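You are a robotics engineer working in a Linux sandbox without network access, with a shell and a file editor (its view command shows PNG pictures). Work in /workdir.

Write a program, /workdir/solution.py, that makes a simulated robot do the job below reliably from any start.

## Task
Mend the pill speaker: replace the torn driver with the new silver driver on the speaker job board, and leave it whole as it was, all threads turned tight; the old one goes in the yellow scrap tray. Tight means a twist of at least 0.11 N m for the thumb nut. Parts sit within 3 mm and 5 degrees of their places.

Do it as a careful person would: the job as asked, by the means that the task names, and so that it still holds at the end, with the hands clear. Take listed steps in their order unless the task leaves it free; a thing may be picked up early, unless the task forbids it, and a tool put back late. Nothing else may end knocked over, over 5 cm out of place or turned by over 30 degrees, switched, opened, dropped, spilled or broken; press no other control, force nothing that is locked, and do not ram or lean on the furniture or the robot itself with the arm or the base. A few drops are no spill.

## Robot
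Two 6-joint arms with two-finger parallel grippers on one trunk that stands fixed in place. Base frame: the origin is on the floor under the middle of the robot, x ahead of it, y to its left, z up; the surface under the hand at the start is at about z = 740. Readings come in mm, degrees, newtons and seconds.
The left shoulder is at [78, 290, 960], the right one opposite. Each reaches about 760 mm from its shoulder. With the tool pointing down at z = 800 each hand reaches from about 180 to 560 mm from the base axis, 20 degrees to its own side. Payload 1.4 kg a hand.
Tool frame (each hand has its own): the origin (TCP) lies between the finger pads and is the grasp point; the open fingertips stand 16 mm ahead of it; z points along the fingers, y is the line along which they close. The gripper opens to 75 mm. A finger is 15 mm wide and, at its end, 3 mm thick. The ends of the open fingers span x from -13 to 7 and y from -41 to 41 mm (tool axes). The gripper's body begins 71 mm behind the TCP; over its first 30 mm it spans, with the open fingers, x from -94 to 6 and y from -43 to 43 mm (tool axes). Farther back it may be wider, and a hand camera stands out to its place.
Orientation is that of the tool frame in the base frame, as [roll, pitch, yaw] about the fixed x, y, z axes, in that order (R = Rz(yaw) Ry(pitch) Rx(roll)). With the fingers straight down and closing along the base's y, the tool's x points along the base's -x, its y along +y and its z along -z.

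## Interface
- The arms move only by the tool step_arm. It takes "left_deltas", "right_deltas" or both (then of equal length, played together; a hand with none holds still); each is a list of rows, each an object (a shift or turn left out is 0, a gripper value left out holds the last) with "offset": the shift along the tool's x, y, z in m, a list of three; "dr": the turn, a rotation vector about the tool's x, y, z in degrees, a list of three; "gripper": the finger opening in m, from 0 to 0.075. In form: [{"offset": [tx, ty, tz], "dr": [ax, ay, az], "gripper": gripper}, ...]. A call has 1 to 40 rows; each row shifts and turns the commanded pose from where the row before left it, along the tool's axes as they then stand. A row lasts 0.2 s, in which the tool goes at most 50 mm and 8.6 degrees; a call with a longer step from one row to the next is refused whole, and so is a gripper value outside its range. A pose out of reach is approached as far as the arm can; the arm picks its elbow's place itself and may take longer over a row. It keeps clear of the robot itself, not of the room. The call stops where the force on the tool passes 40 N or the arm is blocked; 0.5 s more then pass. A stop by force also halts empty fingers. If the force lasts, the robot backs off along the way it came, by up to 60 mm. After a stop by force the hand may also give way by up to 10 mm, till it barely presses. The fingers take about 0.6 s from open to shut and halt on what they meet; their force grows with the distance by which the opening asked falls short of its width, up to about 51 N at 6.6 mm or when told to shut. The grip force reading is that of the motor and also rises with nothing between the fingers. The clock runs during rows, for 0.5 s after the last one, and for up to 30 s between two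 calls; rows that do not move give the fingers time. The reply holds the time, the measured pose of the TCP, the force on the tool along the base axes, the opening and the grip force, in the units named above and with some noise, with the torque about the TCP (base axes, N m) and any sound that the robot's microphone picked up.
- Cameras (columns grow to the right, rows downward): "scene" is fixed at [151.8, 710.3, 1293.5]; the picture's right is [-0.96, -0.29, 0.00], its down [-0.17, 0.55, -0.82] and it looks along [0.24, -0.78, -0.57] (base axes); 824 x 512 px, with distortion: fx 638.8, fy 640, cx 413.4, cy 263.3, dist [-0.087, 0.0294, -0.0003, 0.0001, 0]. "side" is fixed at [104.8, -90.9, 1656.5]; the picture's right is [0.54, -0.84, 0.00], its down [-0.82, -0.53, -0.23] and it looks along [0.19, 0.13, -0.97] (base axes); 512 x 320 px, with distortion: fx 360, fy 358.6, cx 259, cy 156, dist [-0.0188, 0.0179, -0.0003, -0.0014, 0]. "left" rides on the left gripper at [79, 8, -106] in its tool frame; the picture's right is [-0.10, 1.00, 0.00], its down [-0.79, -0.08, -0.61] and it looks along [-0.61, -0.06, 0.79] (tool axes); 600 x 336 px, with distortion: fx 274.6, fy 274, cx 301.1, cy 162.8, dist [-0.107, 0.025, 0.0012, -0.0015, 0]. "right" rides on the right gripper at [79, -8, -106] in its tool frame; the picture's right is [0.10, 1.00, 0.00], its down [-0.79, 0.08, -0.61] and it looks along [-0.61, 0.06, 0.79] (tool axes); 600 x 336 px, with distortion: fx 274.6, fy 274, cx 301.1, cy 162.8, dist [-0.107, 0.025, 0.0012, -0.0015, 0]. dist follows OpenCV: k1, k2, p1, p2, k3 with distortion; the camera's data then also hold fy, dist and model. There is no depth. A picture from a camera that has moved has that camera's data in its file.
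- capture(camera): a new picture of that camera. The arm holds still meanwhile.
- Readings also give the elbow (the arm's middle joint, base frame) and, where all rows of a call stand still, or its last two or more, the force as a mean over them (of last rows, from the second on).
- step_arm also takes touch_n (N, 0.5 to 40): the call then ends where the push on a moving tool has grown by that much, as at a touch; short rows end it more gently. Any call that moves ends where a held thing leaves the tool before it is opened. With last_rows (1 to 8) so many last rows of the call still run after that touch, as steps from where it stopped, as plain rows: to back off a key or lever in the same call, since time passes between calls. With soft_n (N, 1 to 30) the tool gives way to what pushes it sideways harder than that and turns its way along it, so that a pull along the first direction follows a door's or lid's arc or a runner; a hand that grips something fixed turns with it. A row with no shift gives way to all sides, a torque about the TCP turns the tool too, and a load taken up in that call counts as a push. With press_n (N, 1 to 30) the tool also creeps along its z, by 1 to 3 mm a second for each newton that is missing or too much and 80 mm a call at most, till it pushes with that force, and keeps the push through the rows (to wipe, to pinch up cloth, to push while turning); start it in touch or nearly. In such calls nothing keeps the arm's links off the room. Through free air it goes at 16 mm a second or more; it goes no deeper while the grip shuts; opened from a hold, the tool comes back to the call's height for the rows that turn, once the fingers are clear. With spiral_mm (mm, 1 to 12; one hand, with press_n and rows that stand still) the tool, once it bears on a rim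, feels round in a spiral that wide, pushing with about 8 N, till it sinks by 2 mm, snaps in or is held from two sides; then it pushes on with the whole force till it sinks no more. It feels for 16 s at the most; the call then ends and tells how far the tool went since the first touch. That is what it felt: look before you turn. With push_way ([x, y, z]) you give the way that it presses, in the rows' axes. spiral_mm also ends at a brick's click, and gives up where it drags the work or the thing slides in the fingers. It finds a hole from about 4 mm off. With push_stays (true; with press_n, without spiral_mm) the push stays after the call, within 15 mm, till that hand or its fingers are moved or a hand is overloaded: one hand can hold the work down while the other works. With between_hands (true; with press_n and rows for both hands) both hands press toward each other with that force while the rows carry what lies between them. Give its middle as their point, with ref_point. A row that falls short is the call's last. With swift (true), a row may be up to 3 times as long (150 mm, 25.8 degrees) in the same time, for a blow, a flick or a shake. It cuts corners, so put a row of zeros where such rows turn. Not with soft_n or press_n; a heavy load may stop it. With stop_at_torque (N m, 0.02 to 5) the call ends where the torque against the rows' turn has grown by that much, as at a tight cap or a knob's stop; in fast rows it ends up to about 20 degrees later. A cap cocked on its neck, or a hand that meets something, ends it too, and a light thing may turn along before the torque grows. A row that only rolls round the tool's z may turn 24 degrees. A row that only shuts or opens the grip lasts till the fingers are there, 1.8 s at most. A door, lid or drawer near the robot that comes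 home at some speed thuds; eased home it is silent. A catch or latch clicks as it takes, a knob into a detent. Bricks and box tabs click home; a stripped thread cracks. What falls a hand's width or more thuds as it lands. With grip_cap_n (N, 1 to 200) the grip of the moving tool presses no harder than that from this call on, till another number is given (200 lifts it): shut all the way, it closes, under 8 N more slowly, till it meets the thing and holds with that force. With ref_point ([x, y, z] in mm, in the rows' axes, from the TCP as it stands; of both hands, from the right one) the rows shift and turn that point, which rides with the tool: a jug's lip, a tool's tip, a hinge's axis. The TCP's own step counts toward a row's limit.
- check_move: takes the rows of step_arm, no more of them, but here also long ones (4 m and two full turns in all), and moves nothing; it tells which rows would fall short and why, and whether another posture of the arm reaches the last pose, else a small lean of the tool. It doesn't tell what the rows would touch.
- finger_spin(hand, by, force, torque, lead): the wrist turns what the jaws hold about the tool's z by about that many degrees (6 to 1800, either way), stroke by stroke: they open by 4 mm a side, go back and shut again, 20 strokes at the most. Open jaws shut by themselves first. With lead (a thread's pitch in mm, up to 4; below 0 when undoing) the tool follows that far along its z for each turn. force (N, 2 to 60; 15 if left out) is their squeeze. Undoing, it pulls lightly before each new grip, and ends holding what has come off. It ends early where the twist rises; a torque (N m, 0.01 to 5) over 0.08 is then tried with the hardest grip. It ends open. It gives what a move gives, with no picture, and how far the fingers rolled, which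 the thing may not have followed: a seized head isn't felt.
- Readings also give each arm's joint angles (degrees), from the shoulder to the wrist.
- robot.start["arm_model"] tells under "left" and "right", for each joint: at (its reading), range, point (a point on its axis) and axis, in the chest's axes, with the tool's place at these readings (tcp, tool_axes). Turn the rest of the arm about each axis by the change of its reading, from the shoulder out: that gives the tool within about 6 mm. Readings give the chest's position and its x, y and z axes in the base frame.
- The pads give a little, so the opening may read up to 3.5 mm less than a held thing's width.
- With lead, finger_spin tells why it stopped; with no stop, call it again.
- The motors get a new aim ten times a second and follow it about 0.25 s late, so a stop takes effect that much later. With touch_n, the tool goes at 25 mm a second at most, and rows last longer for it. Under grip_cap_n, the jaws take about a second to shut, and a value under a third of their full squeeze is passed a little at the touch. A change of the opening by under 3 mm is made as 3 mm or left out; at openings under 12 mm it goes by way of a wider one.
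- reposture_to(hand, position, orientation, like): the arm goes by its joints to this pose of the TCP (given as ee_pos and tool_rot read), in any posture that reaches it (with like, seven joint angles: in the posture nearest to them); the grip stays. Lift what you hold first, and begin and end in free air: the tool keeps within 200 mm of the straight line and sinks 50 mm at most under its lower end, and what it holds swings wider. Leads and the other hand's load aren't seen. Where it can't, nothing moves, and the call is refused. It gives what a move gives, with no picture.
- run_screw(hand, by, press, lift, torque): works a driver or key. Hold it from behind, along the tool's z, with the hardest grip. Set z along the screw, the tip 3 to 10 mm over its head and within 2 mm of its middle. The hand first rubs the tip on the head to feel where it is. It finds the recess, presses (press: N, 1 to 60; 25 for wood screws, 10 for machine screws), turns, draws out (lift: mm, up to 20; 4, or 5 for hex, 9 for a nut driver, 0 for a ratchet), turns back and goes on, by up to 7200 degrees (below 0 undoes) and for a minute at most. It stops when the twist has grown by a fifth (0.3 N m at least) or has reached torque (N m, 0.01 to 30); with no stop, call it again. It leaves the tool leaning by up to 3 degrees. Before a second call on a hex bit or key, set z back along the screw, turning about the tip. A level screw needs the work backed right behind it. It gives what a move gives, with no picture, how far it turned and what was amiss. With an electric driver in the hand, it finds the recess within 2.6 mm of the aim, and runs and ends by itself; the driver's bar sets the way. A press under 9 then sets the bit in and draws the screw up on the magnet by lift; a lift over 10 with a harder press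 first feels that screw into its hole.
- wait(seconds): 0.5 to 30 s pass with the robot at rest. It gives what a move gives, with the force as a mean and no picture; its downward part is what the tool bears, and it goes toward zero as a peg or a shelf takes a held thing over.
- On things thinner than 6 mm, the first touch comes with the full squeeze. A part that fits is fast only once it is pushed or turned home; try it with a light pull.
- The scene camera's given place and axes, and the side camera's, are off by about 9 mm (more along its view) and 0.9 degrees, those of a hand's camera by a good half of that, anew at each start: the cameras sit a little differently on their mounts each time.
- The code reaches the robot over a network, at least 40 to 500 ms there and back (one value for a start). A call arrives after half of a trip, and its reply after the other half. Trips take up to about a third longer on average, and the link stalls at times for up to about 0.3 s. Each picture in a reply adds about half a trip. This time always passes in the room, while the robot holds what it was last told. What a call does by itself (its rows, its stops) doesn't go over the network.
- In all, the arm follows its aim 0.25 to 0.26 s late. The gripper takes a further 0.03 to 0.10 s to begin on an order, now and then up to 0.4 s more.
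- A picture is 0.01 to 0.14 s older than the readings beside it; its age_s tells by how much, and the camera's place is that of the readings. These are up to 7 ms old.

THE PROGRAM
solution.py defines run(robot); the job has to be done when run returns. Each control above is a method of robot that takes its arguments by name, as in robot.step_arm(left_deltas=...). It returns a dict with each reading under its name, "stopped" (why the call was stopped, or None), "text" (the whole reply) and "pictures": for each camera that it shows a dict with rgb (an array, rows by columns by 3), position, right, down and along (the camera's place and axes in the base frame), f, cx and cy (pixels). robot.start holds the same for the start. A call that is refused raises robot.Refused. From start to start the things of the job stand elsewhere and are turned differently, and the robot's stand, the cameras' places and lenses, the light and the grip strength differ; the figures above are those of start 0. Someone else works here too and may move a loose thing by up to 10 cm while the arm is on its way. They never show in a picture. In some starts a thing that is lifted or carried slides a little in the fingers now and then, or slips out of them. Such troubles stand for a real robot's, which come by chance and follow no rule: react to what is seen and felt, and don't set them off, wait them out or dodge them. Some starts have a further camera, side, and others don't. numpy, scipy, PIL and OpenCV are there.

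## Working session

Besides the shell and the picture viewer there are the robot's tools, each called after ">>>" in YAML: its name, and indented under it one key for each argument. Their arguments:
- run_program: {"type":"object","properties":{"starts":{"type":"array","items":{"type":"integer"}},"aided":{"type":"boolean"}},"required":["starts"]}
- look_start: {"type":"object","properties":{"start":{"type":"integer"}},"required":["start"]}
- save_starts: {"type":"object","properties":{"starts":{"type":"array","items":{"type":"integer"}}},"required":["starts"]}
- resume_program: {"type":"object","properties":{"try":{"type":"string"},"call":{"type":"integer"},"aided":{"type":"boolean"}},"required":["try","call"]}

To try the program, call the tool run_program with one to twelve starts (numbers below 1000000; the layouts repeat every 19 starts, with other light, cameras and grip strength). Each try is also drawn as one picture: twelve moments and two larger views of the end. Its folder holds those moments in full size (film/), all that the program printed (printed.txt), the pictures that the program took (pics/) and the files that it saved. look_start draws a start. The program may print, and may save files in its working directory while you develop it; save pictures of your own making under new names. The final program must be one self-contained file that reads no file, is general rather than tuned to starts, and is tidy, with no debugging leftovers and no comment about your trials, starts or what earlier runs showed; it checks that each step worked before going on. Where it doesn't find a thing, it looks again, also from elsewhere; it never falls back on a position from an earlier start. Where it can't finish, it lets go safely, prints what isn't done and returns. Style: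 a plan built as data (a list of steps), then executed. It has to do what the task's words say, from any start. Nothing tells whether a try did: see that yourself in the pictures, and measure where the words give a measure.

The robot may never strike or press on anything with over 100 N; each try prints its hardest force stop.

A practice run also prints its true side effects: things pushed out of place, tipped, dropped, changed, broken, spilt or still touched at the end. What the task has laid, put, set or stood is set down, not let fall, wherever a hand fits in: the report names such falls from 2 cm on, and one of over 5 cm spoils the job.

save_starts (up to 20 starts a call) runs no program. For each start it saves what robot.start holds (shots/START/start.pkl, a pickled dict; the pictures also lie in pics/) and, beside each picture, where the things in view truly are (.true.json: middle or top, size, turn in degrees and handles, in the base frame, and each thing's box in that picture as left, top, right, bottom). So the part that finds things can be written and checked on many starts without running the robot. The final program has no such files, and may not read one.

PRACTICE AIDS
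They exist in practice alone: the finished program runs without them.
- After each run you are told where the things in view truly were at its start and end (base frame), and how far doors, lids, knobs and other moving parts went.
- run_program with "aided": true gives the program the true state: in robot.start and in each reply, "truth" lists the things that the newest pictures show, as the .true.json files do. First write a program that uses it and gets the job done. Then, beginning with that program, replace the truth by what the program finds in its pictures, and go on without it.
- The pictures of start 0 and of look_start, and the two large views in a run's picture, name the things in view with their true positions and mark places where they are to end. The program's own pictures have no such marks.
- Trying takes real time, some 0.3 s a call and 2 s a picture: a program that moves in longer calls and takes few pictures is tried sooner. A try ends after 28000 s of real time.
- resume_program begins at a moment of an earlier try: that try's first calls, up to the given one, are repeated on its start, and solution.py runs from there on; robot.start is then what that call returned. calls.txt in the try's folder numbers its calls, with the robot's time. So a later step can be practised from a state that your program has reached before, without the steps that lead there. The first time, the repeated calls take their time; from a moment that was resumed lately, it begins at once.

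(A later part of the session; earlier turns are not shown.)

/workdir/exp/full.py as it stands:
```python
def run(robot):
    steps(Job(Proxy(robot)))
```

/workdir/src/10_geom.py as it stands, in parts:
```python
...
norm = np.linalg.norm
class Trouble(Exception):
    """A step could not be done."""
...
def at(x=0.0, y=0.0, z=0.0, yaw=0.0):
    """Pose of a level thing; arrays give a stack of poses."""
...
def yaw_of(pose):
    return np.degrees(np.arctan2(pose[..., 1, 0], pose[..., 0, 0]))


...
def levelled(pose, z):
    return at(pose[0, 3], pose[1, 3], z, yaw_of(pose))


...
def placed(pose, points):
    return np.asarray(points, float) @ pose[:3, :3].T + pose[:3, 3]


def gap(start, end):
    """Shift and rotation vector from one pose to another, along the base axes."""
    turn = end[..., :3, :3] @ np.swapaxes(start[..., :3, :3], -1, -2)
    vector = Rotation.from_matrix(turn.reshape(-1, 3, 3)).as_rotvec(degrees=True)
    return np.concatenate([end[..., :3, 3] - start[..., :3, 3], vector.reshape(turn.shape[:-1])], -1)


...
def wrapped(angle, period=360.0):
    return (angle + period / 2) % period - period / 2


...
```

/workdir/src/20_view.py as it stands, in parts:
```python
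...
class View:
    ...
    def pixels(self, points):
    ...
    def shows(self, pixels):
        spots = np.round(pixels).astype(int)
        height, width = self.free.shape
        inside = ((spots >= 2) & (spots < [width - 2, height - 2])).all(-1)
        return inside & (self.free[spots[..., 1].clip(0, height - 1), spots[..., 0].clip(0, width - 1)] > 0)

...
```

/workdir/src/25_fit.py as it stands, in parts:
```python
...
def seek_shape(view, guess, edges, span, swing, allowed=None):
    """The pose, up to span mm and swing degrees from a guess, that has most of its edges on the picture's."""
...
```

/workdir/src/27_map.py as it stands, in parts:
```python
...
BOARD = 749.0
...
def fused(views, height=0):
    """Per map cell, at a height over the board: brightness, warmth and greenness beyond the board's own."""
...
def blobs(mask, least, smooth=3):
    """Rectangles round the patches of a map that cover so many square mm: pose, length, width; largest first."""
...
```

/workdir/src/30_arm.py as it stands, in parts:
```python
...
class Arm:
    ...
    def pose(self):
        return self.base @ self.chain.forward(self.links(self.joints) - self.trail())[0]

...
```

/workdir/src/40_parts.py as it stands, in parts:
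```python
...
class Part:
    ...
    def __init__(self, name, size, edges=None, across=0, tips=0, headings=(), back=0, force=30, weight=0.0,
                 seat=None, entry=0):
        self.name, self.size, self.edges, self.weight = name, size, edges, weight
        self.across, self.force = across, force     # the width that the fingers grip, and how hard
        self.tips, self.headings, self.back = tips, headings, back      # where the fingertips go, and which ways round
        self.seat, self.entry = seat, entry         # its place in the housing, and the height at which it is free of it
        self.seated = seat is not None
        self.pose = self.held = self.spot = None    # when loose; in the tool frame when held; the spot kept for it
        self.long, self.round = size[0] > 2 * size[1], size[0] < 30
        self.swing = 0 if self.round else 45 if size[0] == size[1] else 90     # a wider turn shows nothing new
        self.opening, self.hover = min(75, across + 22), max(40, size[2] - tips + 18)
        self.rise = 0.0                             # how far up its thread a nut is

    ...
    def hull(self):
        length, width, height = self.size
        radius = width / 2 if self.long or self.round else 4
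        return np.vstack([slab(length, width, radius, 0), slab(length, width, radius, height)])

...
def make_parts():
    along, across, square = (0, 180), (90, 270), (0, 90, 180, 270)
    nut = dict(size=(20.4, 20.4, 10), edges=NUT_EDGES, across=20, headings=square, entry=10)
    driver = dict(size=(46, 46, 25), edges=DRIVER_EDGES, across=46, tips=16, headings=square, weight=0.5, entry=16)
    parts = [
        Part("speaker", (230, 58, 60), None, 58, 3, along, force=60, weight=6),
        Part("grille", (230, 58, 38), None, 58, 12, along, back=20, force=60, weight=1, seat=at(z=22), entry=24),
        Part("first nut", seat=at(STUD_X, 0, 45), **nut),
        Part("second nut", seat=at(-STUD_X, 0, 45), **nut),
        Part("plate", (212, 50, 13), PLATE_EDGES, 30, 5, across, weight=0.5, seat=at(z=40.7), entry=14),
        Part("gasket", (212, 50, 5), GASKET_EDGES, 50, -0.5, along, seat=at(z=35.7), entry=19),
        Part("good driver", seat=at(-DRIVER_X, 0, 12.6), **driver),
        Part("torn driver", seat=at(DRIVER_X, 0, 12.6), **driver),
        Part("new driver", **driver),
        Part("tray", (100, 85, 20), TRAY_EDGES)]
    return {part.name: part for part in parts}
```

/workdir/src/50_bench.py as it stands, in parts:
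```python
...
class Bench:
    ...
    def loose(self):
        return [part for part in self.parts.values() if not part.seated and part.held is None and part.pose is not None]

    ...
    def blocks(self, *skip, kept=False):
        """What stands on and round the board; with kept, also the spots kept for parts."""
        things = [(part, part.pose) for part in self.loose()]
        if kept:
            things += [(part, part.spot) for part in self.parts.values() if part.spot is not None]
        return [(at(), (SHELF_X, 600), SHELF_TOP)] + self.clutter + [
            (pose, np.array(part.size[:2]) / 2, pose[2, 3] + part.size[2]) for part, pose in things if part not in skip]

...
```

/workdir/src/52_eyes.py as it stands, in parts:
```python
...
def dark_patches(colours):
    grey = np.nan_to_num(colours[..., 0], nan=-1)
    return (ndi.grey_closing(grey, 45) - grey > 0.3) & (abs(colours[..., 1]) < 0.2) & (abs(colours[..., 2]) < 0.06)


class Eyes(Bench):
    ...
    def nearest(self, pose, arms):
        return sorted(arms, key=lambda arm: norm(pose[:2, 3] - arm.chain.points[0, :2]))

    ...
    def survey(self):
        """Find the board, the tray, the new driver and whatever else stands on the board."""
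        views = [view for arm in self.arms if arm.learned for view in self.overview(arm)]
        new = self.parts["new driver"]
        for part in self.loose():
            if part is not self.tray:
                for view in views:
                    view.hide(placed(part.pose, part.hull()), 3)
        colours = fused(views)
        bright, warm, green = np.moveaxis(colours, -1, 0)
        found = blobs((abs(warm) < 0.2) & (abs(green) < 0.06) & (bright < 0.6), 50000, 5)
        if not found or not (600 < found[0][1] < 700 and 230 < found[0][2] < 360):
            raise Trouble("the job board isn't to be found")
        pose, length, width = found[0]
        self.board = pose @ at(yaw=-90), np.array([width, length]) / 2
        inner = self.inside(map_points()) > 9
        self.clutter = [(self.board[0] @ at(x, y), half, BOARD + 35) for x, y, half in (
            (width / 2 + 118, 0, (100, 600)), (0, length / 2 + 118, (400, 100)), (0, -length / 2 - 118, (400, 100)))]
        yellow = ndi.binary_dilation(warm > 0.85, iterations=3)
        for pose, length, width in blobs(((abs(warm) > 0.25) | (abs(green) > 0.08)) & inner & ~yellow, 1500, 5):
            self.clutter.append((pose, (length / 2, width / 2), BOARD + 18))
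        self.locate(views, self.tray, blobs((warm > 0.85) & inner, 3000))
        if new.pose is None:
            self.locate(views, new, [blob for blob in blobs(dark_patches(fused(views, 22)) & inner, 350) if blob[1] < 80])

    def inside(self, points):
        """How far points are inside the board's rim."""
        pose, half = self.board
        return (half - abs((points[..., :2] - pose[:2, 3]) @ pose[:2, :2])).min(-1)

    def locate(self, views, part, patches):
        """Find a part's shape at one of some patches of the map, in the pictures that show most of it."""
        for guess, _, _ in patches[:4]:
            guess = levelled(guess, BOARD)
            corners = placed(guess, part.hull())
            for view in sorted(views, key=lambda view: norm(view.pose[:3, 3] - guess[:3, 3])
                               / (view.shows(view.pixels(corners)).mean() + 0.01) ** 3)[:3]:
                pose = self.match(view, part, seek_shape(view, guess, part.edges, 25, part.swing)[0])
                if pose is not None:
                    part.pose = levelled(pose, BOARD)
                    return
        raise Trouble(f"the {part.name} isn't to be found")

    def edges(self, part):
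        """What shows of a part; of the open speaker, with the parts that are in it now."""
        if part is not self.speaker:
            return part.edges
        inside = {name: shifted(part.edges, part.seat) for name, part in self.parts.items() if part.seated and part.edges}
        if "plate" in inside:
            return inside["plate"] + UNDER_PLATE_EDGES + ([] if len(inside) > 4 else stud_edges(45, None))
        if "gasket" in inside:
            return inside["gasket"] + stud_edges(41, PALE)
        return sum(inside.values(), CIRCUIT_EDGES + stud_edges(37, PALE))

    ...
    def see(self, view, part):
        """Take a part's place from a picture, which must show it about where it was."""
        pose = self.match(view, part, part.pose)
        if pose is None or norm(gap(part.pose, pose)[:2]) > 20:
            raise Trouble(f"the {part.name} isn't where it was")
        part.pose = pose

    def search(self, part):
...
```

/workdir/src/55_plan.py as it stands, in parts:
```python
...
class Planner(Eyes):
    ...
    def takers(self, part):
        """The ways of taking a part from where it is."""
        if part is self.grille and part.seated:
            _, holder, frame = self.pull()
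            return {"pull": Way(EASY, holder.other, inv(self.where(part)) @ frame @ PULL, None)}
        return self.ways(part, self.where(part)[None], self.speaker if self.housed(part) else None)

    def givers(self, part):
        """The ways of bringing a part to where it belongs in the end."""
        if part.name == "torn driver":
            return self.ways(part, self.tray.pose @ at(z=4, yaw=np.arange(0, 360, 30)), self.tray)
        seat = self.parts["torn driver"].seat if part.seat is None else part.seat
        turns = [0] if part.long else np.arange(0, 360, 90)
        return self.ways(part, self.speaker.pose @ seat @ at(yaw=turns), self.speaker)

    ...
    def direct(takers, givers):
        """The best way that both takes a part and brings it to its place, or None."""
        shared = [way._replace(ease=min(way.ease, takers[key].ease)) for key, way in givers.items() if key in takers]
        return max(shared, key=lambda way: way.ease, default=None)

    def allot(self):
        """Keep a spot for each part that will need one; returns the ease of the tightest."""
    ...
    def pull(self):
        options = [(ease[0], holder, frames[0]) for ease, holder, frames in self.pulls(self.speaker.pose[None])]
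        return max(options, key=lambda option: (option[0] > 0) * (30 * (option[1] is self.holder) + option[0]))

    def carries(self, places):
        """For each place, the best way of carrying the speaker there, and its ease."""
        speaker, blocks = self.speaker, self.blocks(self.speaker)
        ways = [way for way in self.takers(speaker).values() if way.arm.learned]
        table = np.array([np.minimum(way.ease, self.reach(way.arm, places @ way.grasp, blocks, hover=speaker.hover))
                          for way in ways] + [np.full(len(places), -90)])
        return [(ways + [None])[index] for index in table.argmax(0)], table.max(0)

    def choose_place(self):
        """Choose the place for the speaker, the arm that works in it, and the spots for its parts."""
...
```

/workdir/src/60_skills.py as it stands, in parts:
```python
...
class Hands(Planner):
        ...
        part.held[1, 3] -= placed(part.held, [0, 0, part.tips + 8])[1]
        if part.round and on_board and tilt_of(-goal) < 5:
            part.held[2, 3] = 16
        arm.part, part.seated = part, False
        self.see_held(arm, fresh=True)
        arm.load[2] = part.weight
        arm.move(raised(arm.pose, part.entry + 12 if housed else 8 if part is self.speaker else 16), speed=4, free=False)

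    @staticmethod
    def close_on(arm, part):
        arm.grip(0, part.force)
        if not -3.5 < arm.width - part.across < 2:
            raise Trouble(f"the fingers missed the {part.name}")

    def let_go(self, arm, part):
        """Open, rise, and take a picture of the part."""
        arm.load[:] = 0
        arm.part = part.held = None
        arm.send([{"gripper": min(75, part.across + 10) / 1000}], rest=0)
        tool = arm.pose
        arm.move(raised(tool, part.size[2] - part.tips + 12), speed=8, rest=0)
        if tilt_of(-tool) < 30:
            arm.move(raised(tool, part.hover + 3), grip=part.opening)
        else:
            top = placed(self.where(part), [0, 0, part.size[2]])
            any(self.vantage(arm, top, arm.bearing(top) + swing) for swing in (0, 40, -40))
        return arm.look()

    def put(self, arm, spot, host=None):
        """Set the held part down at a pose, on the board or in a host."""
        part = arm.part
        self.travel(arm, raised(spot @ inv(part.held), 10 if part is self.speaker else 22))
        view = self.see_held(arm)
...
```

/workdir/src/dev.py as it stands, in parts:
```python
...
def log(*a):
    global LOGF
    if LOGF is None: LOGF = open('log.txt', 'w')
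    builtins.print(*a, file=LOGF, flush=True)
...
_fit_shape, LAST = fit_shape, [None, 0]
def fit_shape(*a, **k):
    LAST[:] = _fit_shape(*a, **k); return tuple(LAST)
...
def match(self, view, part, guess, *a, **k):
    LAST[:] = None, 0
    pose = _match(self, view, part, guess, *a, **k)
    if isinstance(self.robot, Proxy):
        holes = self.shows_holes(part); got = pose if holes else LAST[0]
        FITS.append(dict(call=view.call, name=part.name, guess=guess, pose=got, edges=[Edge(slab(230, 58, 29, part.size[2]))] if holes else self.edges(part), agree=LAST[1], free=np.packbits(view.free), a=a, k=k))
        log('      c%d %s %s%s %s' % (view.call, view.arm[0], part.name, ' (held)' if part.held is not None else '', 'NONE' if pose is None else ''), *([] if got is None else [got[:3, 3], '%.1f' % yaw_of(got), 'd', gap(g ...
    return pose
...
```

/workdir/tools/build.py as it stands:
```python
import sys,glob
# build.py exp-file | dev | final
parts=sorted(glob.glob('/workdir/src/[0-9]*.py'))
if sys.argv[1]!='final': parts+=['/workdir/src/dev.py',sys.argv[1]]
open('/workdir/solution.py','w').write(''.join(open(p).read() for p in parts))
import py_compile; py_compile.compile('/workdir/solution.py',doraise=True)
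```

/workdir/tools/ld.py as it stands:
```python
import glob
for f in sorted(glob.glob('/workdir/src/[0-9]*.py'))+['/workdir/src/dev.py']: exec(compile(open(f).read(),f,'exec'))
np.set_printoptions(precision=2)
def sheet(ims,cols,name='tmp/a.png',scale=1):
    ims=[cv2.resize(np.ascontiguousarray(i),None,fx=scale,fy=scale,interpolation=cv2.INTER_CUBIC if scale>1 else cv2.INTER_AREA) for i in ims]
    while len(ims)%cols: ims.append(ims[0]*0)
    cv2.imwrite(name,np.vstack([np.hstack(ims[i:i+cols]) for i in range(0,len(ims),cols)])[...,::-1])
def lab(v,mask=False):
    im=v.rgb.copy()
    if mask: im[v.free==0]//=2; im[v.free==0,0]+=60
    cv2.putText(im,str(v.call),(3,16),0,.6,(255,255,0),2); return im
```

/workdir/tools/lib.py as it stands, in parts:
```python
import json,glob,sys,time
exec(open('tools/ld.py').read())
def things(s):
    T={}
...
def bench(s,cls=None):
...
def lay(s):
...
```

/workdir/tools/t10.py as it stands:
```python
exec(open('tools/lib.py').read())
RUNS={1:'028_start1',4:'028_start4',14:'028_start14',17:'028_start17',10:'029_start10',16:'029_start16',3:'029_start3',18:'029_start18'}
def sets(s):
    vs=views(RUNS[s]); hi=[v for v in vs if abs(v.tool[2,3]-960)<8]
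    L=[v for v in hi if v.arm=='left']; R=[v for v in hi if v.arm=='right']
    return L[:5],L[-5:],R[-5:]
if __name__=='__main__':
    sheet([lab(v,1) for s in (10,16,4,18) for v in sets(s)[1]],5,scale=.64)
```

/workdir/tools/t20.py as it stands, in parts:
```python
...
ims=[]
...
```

View /workdir/tmp/a.png

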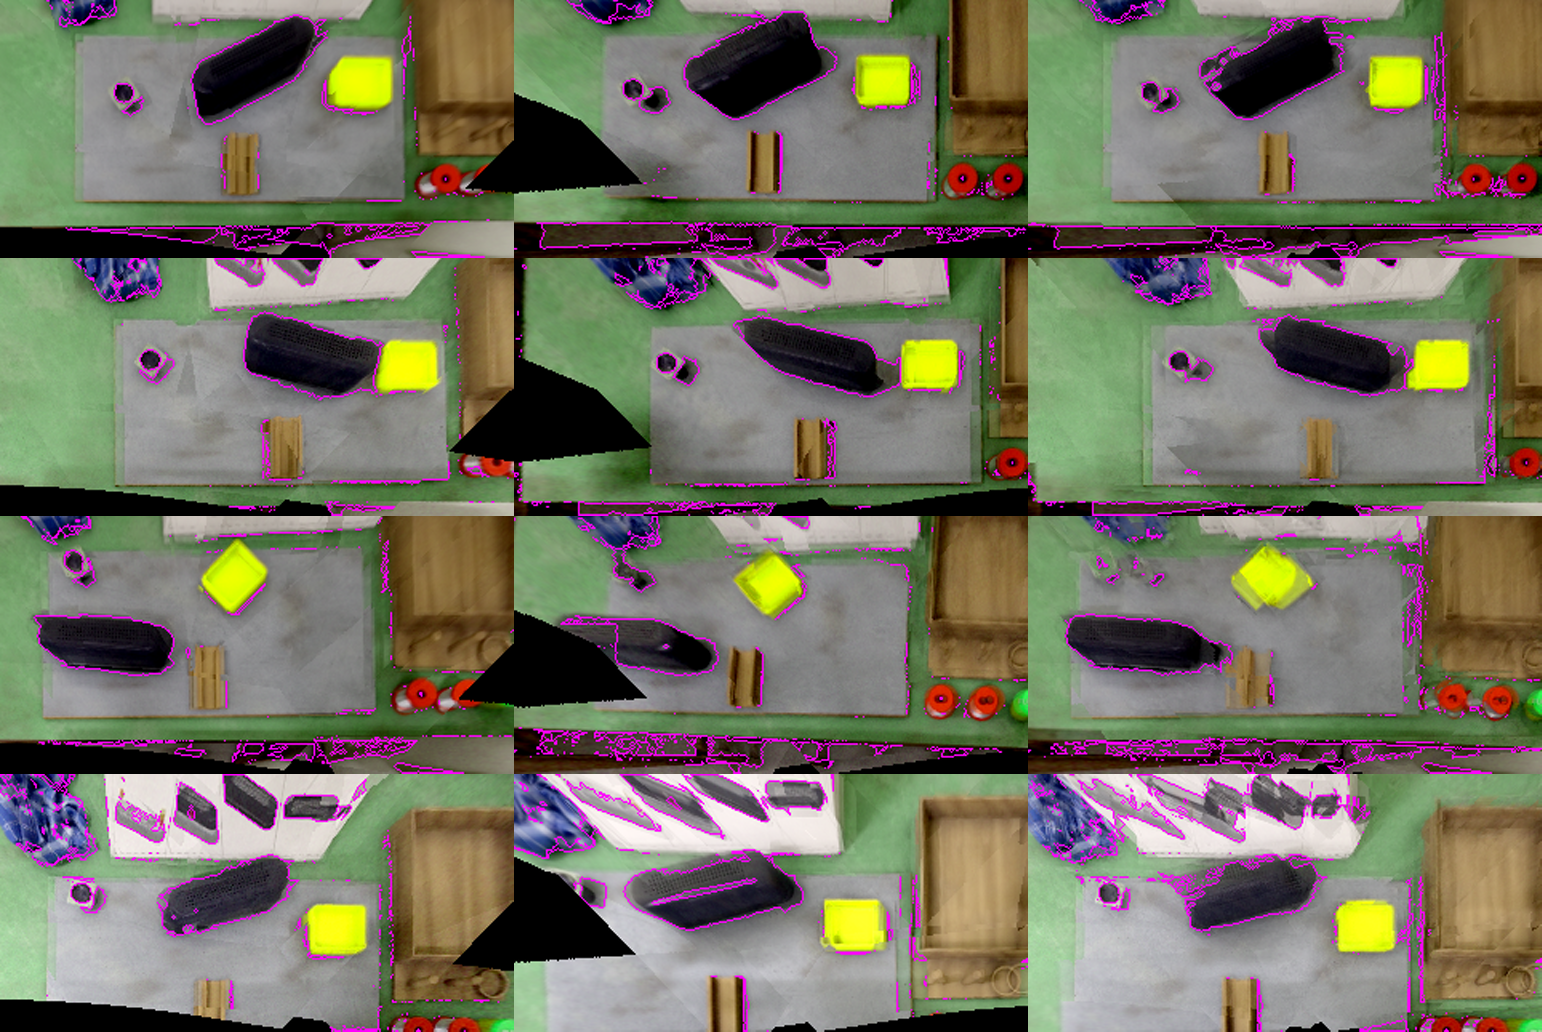

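```bash
cd /workdir; cat > tools/t22.py <<'EOF'
exec(open('tools/t10.py').read().split("if __name__")[0])
ims=[]
for s in (17,4,14,3,16,1):
  for mode in ('R','LR'):
    b=bench(s,Job); T=lay(s); U,L,R=sets(s)
    b.speaker.pose=T['speaker']; b.left.learned=mode=='LR'; b.right.learned=True
    b.overview=lambda arm: L if arm.side=='left' else R
    loc=b.locate
    def locate(vs,part,patches):
        if 'new' in part.name: print('   patches',[(p[:2,3].round(),round(l),round(w)) for p,l,w in patches], T['new'][:2,3])
        return loc(vs,part,patches)
    b.locate=locate
    try:
        b.survey()
        n=b.parts['new driver'].pose
        print(s,mode,'board',gap(T['board'],b.board[0])[[0,1,5]],b.board[1]*2,'tray',gap(T['tray'],b.tray.pose)[:2],wrapped(yaw_of(T['tray'])-yaw_of(b.tray.pose),180).round(1),'new',gap(T['new'],n)[:2],wrapped(yaw_of(T['new'])-yaw_of(n),90).round(1))
    except Trouble as e: print(s,mode,e)
EOF
python tools/t22.py
```

```text
   patches [(array([ 450., -148.]), 69, 54), (array([449., 226.]), 51, 40), (array([465., 265.]), 39, 39)] [468. 267.]
17 R board [-2.01 -0.29 89.63] [327.92 655.19] tray [0.98 2.82] 0.3 new [ -37.13 -406.6 ] 25.5
   patches [(array([ 452., -148.]), 71, 50)] [468. 267.]
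17 LR the new driver isn't to be found
   patches [(array([369.,  81.]), 54, 34), (array([382., 112.]), 39, 36), (array([294., -57.]), 75, 15)] [382. 114.]
4 R board [-1.27 -0.61 89.92] [328.81 664.64] tray [ 1.78 -2.11] -0.3 new [-1.3  -1.53] 27.8
   patches [(array([384., 115.]), 39, 39), (array([ 255., -287.]), 39, 15), (array([ 273., -320.]), 33, 15)] [382. 114.]
4 LR board [ 0.23 -0.54 89.37] [334.04 668.95] tray [ 1.76 -2.14] -0.4 new [ 2.07 -1.01] 1.5
   patches [(array([340., 224.]), 60, 36), (array([338., 260.]), 36, 36), (array([460.,  55.]), 42, 39)] [344. 269.]
14 R board [-5.04 -5.95 91.06] [319.83 658.72] tray [-3.37 -2.57] -0.5 new [ -7.65 -10.42] -0.0
   patches [(array([341., 263.]), 41, 39), (array([344., 228.]), 36, 24), (array([466.,  70.]), 30, 21), (array([314., 248.]), 36, 12)] [344. 269.]
14 LR board [-3.   -7.62 90.58] [327.62 661.37] tray [-3.39 -2.58] -0.4 new [-1.93 -3.5 ] -0.1
   patches [(array([441., 378.]), 51, 48), (array([458., 424.]), 39, 36), (array([504., -26.]), 63, 15)] [461. 424.]
3 R board [-6.04  7.49 90.13] [331.29 676.78] tray [-3.23  0.84] 0.1 new [-18.7  -50.55] -1.9
   patches [(array([444., 386.]), 39, 36), (array([458., 421.]), 39, 36), (array([ 454., -168.]), 42, 12)] [461. 424.]
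3 LR board [-6.45 -2.6  90.13] [330.79 658.76] tray [-3.23  0.84] 0.1 new [ -4.56 -10.25] 0.9
   patches [(array([358., 115.]), 63, 60), (array([249., 135.]), 77, 30), (array([232., 212.]), 73, 16)] [367. 139.]
16 R board [ -6.5 -13.5  89. ] [312. 642.] tray [-11.61  -2.81] 0.1 new [-9.94 -9.65] 0.5
   patches [(array([356., 131.]), 47, 40), (array([260., 134.]), 42, 30), (array([ 195., -198.]), 54, 15), (array([ 440., -238.]), 42, 12), (array([233., 235.]), 40, 14), (array([230., 278.]), 42, 12), (array([ 222., -234.]), 36, 15)] [367. 139.]
16 LR board [-2.  -7.5 89. ] [321. 666.] tray [ -1.12 -12.82] 1.2 new [-2.68 -6.4 ] 1.0
   patches [(array([473., 287.]), 60, 50), (array([495., 328.]), 39, 39), (array([544., -40.]), 48, 30)] [494. 327.]
1 R board [-1.54 -1.69 89.51] [331.51 660.34] tray [ 1.02 -3.97] 0.1 new [-14.   -46.64] 1.1
   patches [(array([ 506., -218.]), 78, 15), (array([ 570., -218.]), 45, 15)] [494. 327.]
1 LR the new driver isn't to be found
```

```bash
cd /workdir; cat > tools/t23.py <<'EOF'
exec(open('tools/t10.py').read().split("if __name__")[0])
for s in RUNS:
  for mode in ('L','R'):
    if mode=='R' and s in (10,18): continue
    b=bench(s,Job); T=lay(s); U,L,R=sets(s)
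    b.speaker.pose=T['speaker']; b.left.learned=mode=='L'; b.right.learned=mode=='R'
    b.overview=lambda arm: L if arm.side=='left' else R
    def locate(views,part,patches):
        out=[]
        for guess,_,_ in patches[:5]:
            guess = levelled(guess, BOARD); corners = placed(guess, part.hull())
            for view in sorted(views, key=lambda view: norm(view.pose[:3, 3] - guess[:3, 3]) / (view.shows(view.pixels(corners)).mean() + 0.01) ** 3)[:2]:
                p,sc=seek_shape(view, guess, part.edges, 25, part.swing)
                p2,sc2=seek_shape(view,p,part.edges,5,5)
                q=b.match(view,part,p); 
                ref=T['new' if 'new' in part.name else 'tray']
                out.append('%s%.2f/%.2f/%.2f'%('*' if norm(gap(ref,p)[:2])<17 else ' ',sc,sc2,LAST[1]))
        print(s,mode,part.name[:4],' '.join(out)); part.pose=ref
    b.locate=locate
    b.survey()
EOF
python tools/t23.py
```

```text
1 L tray *0.68/0.52/0.99 *0.63/0.44/0.99
1 L new  *0.47/0.53/0.91 *0.47/0.51/0.80  0.28/0.22/0.90  0.33/0.21/0.31  0.15/0.09/0.23  0.14/0.10/0.27
1 R tray *0.79/0.63/0.61 *0.72/0.54/0.80
1 R new   0.32/0.19/0.31  0.35/0.22/0.38 *0.30/0.22/0.36 *0.39/0.33/0.41  0.19/0.13/0.23  0.21/0.16/0.32
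4 L tray *0.77/0.62/0.90 *0.79/0.63/0.86
4 L new  *0.52/0.62/0.90 *0.57/0.66/0.82  0.17/0.12/0.17  0.14/0.14/0.00 *0.22/0.16/0.25 *0.26/0.22/0.36
4 R tray *0.70/0.64/0.60 *0.66/0.43/0.67
4 R new   0.27/0.18/0.30 *0.30/0.27/0.42 *0.50/0.61/0.86 *0.62/0.72/0.86  0.17/0.13/0.10  0.27/0.24/0.25
14 L tray *0.80/0.68/0.71 *0.80/0.66/0.82
14 L new  *0.53/0.67/0.94 *0.59/0.75/0.92 *0.30/0.41/0.94 *0.38/0.36/0.43
14 R tray *0.76/0.60/0.92 *0.64/0.25/0.43
14 R new   0.29/0.21/0.34  0.22/0.19/0.33 *0.53/0.57/0.82  0.21/0.18/0.31  0.19/0.15/0.19  0.23/0.21/0.26
17 L tray *0.59/0.54/0.98 *0.55/0.54/0.94
17 L new  *0.59/0.73/0.93 *0.66/0.71/0.84 *0.30/0.33/0.49  0.32/0.24/0.36  0.17/0.24/0.44  0.20/0.19/0.30
17 R tray *0.78/0.64/0.96 *0.78/0.65/0.78
17 R new   0.24/0.22/0.28  0.24/0.20/0.31  0.30/0.20/0.30  0.34/0.22/0.37 *0.35/0.29/0.39 *0.45/0.48/0.73
10 L tray *0.77/0.61/0.97 *0.78/0.65/0.89
10 L new  *0.44/0.44/0.67  0.22/0.21/0.42  0.29/0.20/0.24  0.24/0.23/0.39
16 L tray *0.51/0.53/0.97 *0.52/0.50/0.95
16 L new  *0.53/0.67/0.90 *0.47/0.67/0.86  0.20/0.20/0.23 *0.24/0.27/0.48  0.23/0.17/0.28  0.21/0.26/0.37
16 R tray *0.65/0.45/0.46  0.59/0.46/0.48
16 R new  *0.52/0.58/0.91 *0.61/0.68/0.85  0.21/0.22/0.26  0.28/0.33/0.53  0.15/0.16/0.00  0.18/0.25/0.41
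3 L tray *0.73/0.57/0.92 *0.64/0.62/0.87
3 L new  *0.61/0.71/0.95 *0.55/0.65/0.77 *0.30/0.22/0.37  0.33/0.25/0.25  0.16/0.09/0.13  0.14/0.08/0.21  0.15/0.12/0.18  0.14/0.12/0.00
3 R tray *0.79/0.63/0.63 *0.68/0.60/0.92
3 R new   0.35/0.22/0.45  0.40/0.29/0.44 *0.29/0.19/0.48 *0.27/0.30/0.33  0.22/0.20/0.30  0.21/0.22/0.24
18 L tray *0.79/0.64/0.93 *0.67/0.54/0.99
18 L new  *0.66/0.76/0.95 *0.63/0.72/0.73 *0.32/0.33/0.54 *0.42/0.45/0.76
```

```bash
cd /workdir; python - <<'EOF'
import re
p='src/52_eyes.py'; s=open(p).read()
old=s[s.index("        self.locate(views, self.tray, blobs("):s.index("    def inside(self, points):")]
new='''        self.locate(views, self.tray, blobs((warm > 0.85) & inner, 3000))
        if new.pose is None or not new.seen:
            maps = [fused([view for view in views if view.arm == arm.side], 22) for arm in self.arms if arm.learned]
            self.locate(views, new, [blob for colours in maps for blob in blobs(dark_patches(colours) & inner, 350)[:6]
                                     if blob[1] < 80])

'''
s=s.replace(old,new)
old=s[s.index("    def locate(self, views, part, patches):"):s.index("    def edges(self, part):")]
new='''    @staticmethod
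    def locate(views, part, patches):
        """Find a part's shape at one of some patches of the map, in the pictures that show most of it."""
        best = 0.12, None
        for guess, _, _ in patches:
            guess = levelled(guess, BOARD)
            corners = placed(guess, part.hull())
            for view in sorted(views, key=lambda view: norm(view.pose[:3, 3] - guess[:3, 3])
                               / (view.shows(view.pixels(corners)).mean() + 0.01) ** 3)[:2]:
                pose, score = seek_shape(view, guess, part.edges, 25, part.swing)
                pose, agree = fit_shape(view, pose, part.edges, (3, 3, 1.5, 0.4, 0.4, 3), 5)
                best = max(best, (score * agree, pose), key=lambda found: found[0])
        if best[1] is None:
            raise Trouble(f"the {part.name} isn't to be found")
        part.pose = levelled(best[1], BOARD)

'''
s=s.replace(old,new)
s=s.replace("""        for part in self.loose():
            if part is not self.tray:
                for view in views:""","""        for part in self.loose():
            if part.seen:
                for view in views:""")
s=s.replace("""            raise Trouble(f"the {part.name} isn't where it was")
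        part.pose = pose
""","""            raise Trouble(f"the {part.name} isn't where it was")
        part.pose, part.seen = pose, part is not self.tray
""")
s=s.replace("        if new.pose is None or not new.seen:","        if not new.seen:")
open(p,'w').write(s)
p='src/40_parts.py'; s=open(p).read()
s=s.replace("        self.seated = seat is not None\n","        self.seated, self.seen = seat is not None, name == \"speaker\"     # seen: from close by\n")
open(p,'w').write(s)
EOF
python tools/t22.py | grep -v patches; python tools/t20.py | cut -c1-140
```

```text
17 R board [-2.01 -0.29 89.63] [327.92 655.19] tray [0.89 2.76] 0.3 new [-6.49 -4.19] 0.2
17 LR board [-1.33  2.24 89.42] [327.88 659.85] tray [0.89 2.76] 0.3 new [0.86 3.15] 0.8
4 R board [-1.27 -0.61 89.92] [328.81 664.64] tray [ 1.79 -2.1 ] -0.3 new [ 2.48 -4.24] 0.6
4 LR board [ 0.23 -0.54 89.37] [334.04 668.95] tray [ 1.75 -2.14] -0.3 new [0.26 7.56] 1.0
14 R board [-5.04 -5.95 91.06] [319.83 658.72] tray [-3.35 -2.56] -0.5 new [ -7.59 -10.27] 0.3
14 LR board [-3.   -7.62 90.58] [327.62 661.37] tray [-3.34 -2.56] -0.4 new [-3.21 -8.91] 0.0
3 R board [-6.04  7.49 90.13] [331.29 676.78] tray [-3.04  4.19] 0.1 new [-23.7  -48.52] -2.1
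3 LR board [-6.45 -2.6  90.13] [330.79 658.76] tray [-2.3  -1.21] 0.1 new [-3.95 -3.09] 0.6
16 R board [ -6.5 -13.5  89. ] [312. 642.] tray [-14.45  -3.45] -0.0 new [-10.28 -11.65] 0.6
16 LR board [-2.  -7.5 89. ] [321. 666.] tray [ -1.26 -12.65] 1.2 new [-2.7  -6.41] 1.1
1 R board [-1.54 -1.69 89.51] [331.51 660.34] tray [ 0.92 -2.71] 0.7 new [-2.33 -1.5 ] 1.3
1 LR board [-2.5 -7.  90. ] [330. 651.] tray [-1.74 -2.22] 0.8 new [-6.19 -7.99] -0.4
1 0 board [-7. -7. 90.] [327. 651.] tray [-1.96 -2.92] 0.0 new [-6.19 -7.99] -0.4 clutter [(array([364.,  88.]), array([120.,  64.]))] 0.5
1 1 board [-2.5 -7.  90. ] [330. 651.] tray [-1.74 -2.22] 0.8 new [-6.19 -7.99] -0.4 clutter [(array([367., 100.]), array([120.,  70.]))] 0.
4 0 board [ 0.57 -0.63 89.36] [335.86 673.78] tray [ 2.26 -4.88] -0.1 new [ 2.01 -1.  ] 1.4 clutter [(array([314.,  -5.]), array([120.,  68.
4 1 board [ 0.23 -0.54 89.37] [334.04 668.95] tray [ 1.75 -2.14] -0.3 new [0.26 7.56] 1.0 clutter [(array([312.,  -5.]), array([116.,  68.])
14 0 board [-0.  -6.5 90. ] [327. 666.] tray [-1.42 -9.69] -0.8 new [-3.21 -8.9 ] -0.1 clutter [(array([249.,  48.]), array([116.,  66.]))] 
14 1 board [-3.   -7.62 90.58] [327.62 661.37] tray [-3.34 -2.56] -0.4 new [-3.21 -8.91] 0.0 clutter [(array([249.,  49.]), array([116.,  68
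17 0 board [-2.   1.5 89. ] [327. 660.] tray [-0.35  0.03] 0.6 new [3.81 1.94] 0.8 clutter [(array([314.,   6.]), array([120.,  66.]))] 0.5
17 1 board [-1.33  2.24 89.42] [327.88 659.85] tray [0.89 2.76] 0.3 new [0.86 3.15] 0.8 clutter [(array([312.,   7.]), array([116.,  64.]))]
10 0 board [-0.87 -2.79 89.34] [334.15 662.15] tray [2.77 0.4 ] -0.0 new [-0.81 -0.81] -0.1 clutter [(array([369., 157.]), array([116.,  64.
10 1 board [-1.57 -7.89 89.27] [336.96 672.43] tray [2.8  0.39] -0.1 new [-0.81 -0.81] -0.1 clutter [(array([369., 152.]), array([116.,  66.
16 0 board [ 1. -9. 89.] [327. 669.] tray [-1.01 -7.47] 0.8 new [-2.7  -6.41] 1.1 clutter [(array([250.,  84.]), array([108.,  66.]))] 0.5
16 1 board [-2.  -7.5 89. ] [321. 666.] tray [ -1.26 -12.65] 1.2 new [-2.7  -6.41] 1.1 clutter [(array([243.,  84.]), array([112.,  66.]))] 
3 0 board [-6.94 -2.21 90.33] [334.41 658.35] tray [-2.3  -1.21] 0.1 new [-3.95 -3.09] 0.6 clutter [(array([356., 148.]), array([114.,  64.]
3 1 board [-6.45 -2.6  90.13] [330.79 658.76] tray [-2.3  -1.21] 0.1 new [-3.95 -3.09] 0.6 clutter [(array([354., 156.]), array([116.,  72.]
18 0 board [14.46 -0.92 89.18] [301.26 659.33] tray [ 0.31 -2.96] 0.7 new [ 1.09 -0.99] 0.7 clutter [(array([244., 146.]), array([78., 60.])
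18 1 the job board isn't to be found
```

```bash
cd /workdir; cat > tools/t24.py <<'EOF'
exec(open('tools/lib.py').read())
def setup(s):
    b=bench(s,Job); T=lay(s)
    b.speaker.pose=T['speaker']; b.tray.pose=T['tray']; b.parts['new driver'].pose=T['new']
    pose=T['board']; pose=pose@at(yaw=-90*round(yaw_of(pose)/90))
    width,length=330,660
    b.board=pose,np.array([165,330.])
    b.clutter=[(b.board[0] @ at(x, y), half, BOARD + 35) for x, y, half in ((width / 2 + 118, 0, (100, 600)), (0, length / 2 + 118, (400, 100)), (0, -length / 2 - 118, (400, 100)))]
    b.clutter.append((T['rest']@at(yaw=-90*round(yaw_of(T['rest'])/90)),(59,33),BOARD+18))
    b.nearest(b.speaker.pose,b.arms)[0].learned=True
    return b
def P(p): return np.round(np.c_[(520-p[:,1])*.55,(680-p[:,0])*.55]).astype(np.int32)
def box(im,pose,half,c,t=1): cv2.polylines(im,[P(placed(pose,[[a*half[0],b*half[1],0] for a,b in ((1,1),(1,-1),(-1,-1),(-1,1))]))],True,c,t)
def picture(b,s,place):
    im=np.full((300,500,3),255,np.uint8); box(im,*b.board,(150,150,150))
    for p,h,_ in b.blocks(): box(im,p,h,(0,0,0))
    if place is not None: box(im,place,(115,29),(255,0,0),2)
    for q in b.parts.values():
        if q.spot is not None:
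            box(im,q.spot,np.array(q.size[:2])/2,(0,0,255)); cv2.putText(im,q.name[:3],tuple(P(q.spot[None,:3,3])[0].tolist()),0,.4,(0,120,0))
    cv2.putText(im,'%d w:%s h:%s'%(s,b.worker and b.worker.side[0],b.holder and b.holder.side[0]),(3,16),0,.6,(0,0,0),2)
    return im
if __name__=='__main__':
  ims=[]
  for s in map(int,sys.argv[1:]):
    b=setup(s); t=time.time(); place=None
    try:
        place=b.choose_place(); t=time.time()-t
        start=b.speaker.pose; ce=b.carries(place[None])[1][0]; b.speaker.pose=place
        out=[]
        for n in ('torn driver','new driver'):
            q=b.parts[n]; w=b.direct(b.takers(q),b.givers(q)); out.append('%s:%s'%(n[:4],'relay' if w is None else '%s%.0f'%(w.arm.side[0],w.ease)))
        print(s,'%.1fs'%t,'move',gap(start,place)[[0,1,5]].round(),'carry %.0f pull %.0f allot %.0f'%(ce,b.pull()[0],b.allot()),b.worker.side,*out)
        b.speaker.pose=start
    except Trouble as e: print(s,e)
    ims.append(picture(b,s,place))
  sheet(ims,4 if len(ims)>9 else 3,name='tmp/p%s.png'%sys.argv[1])
EOF
(python tools/t24.py 0 1 2 3 4 5 6 7 8 > tmp/o1.txt 2>&1 &  python tools/t24.py 9 10 11 12 13 14 15 16 17 18 > tmp/o2.txt 2>&1; wait); cat tmp/o1.txt tmp/o2.txt
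```

```text
0 40.7s move [-32.  46.   5.] carry 20 pull 20 allot 16 left torn:l20 new :l11
1 43.5s move [-33.  84. -42.] carry 16 pull 15 allot 13 left torn:relay new :l12
2 51.4s move [-56.   5.  12.] carry 20 pull 20 allot 20 left torn:relay new :l20
3 29.3s move [-33.  36. -37.] carry 10 pull 17 allot 15 left torn:relay new :l20
4 21.9s move [-205.  156.    5.] carry 16 pull 20 allot 15 left torn:relay new :l19
5 8.9s move [-49.  11.  -8.] carry 20 pull 20 allot 20 left torn:l16 new :l20
6 29.1s move [-30.  17.  -3.] carry 20 pull 15 allot 19 left torn:relay new :l12
7 35.2s move [0. 0. 0.] carry 20 pull 20 allot 5 left torn:l20 new :l20
8 41.8s move [ -42. -115.  -10.] carry 16 pull 20 allot 15 right torn:r20 new :relay
9 21.3s move [-79.  65.   6.] carry 20 pull 20 allot 20 left torn:l20 new :l20
10 35.5s move [ -38. -341.  -25.] carry 20 pull 20 allot 17 left torn:l8 new :l13
11 5.5s move [-11.  14. -10.] carry 20 pull 20 allot 19 left torn:relay new :l20
12 19.5s move [-54. 109.  -3.] carry 20 pull 20 allot 17 left torn:l20 new :l9
13 13.5s move [  6.  26. -11.] carry 20 pull 20 allot 20 left torn:l20 new :l20
14 28.9s move [-23.  -7.   3.] carry 9 pull 20 allot 17 left torn:l20 new :l18
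15 9.6s move [-41.  31. -20.] carry 20 pull 20 allot 20 left torn:relay new :l20
16 4.4s move [171. -38.  -6.] carry 16 pull 20 allot 19 left torn:l19 new :l12
17 55.5s move [-49. 144.  15.] carry 13 pull 20 allot 20 left torn:relay new :l20
18 12.2s move [-14.  13.  -1.] carry 20 pull 20 allot 20 left torn:l20 new :l20
```

View /workdir/tmp/p0.png

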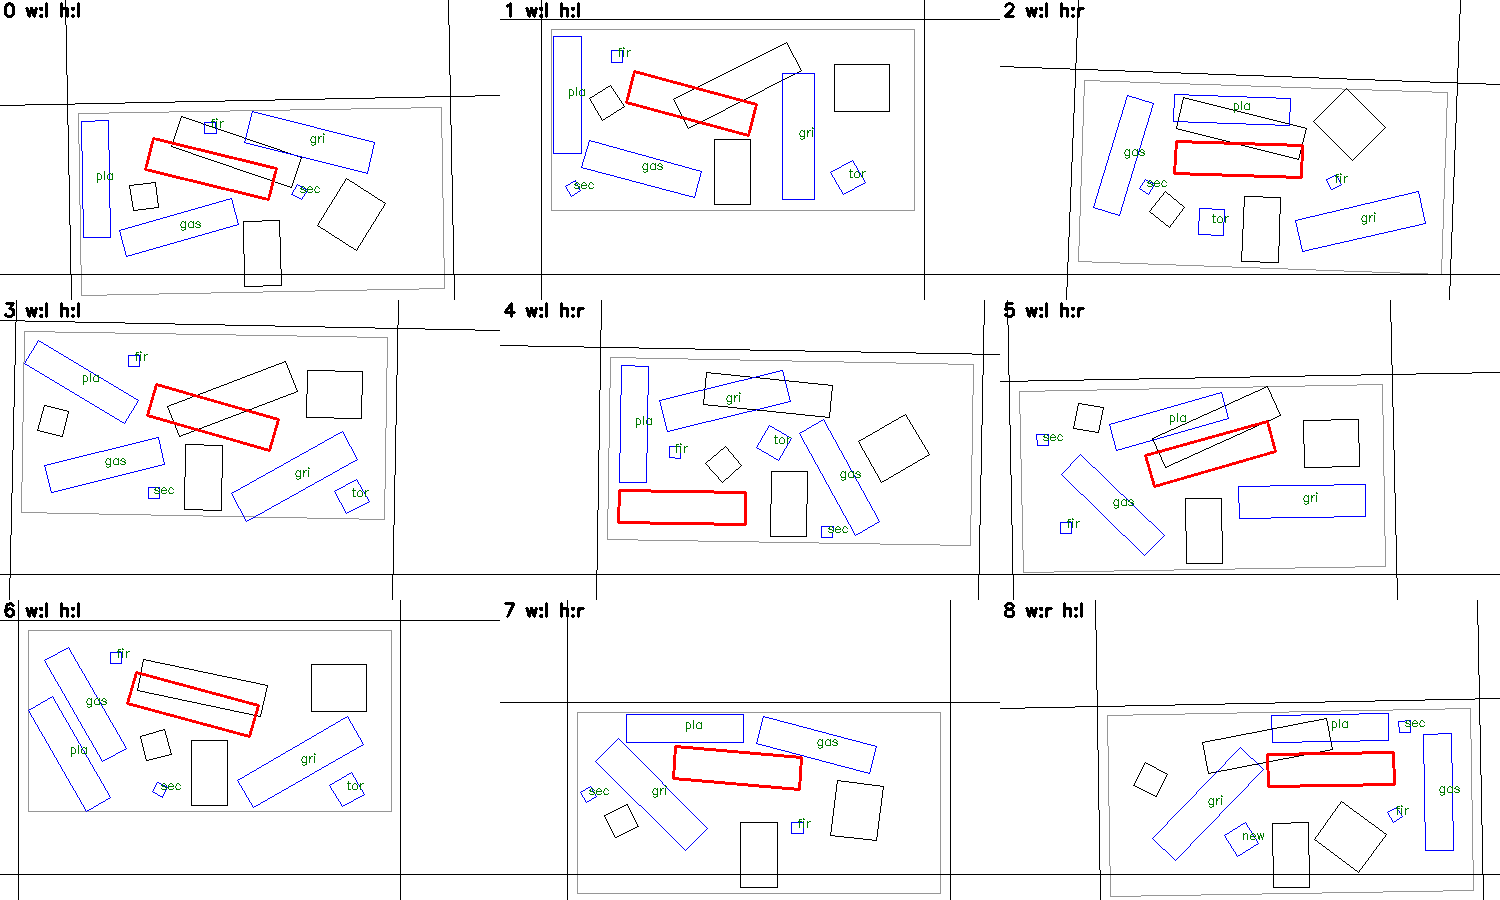

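View /workdir/tmp/p9.png

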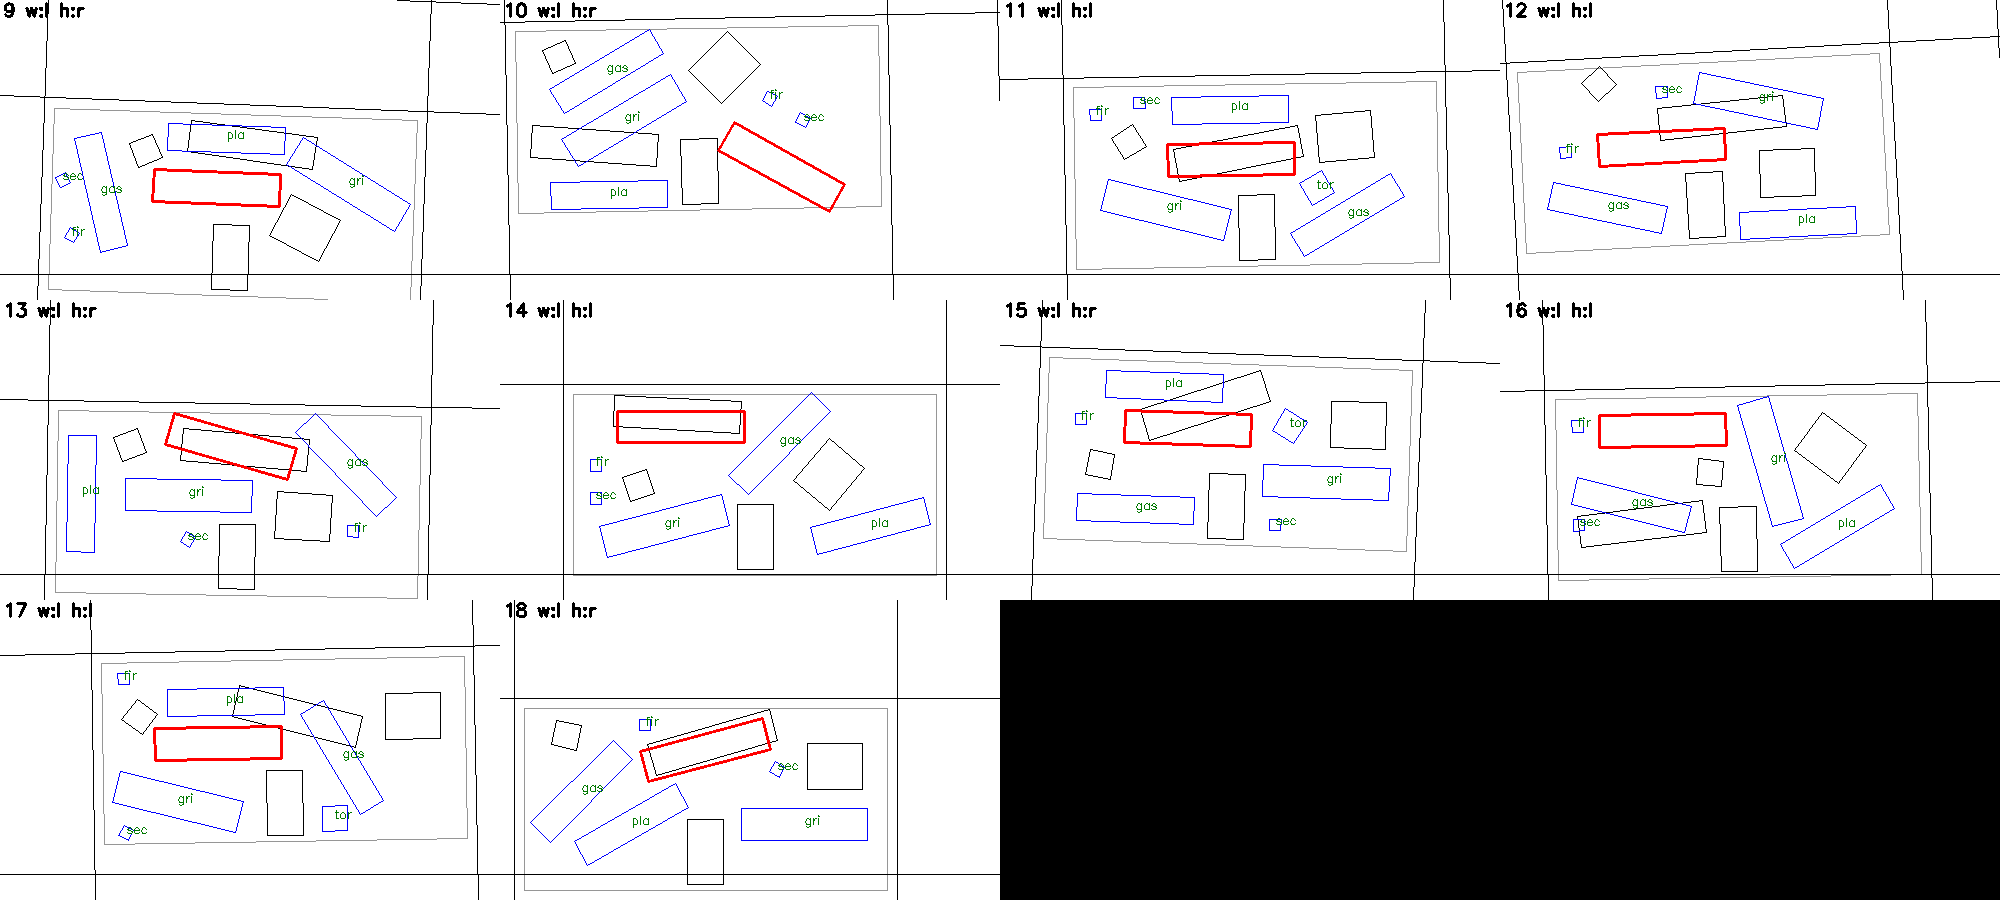

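```bash
cd /workdir
python tools/build.py exp/full.py
```

```text
(no output)
```

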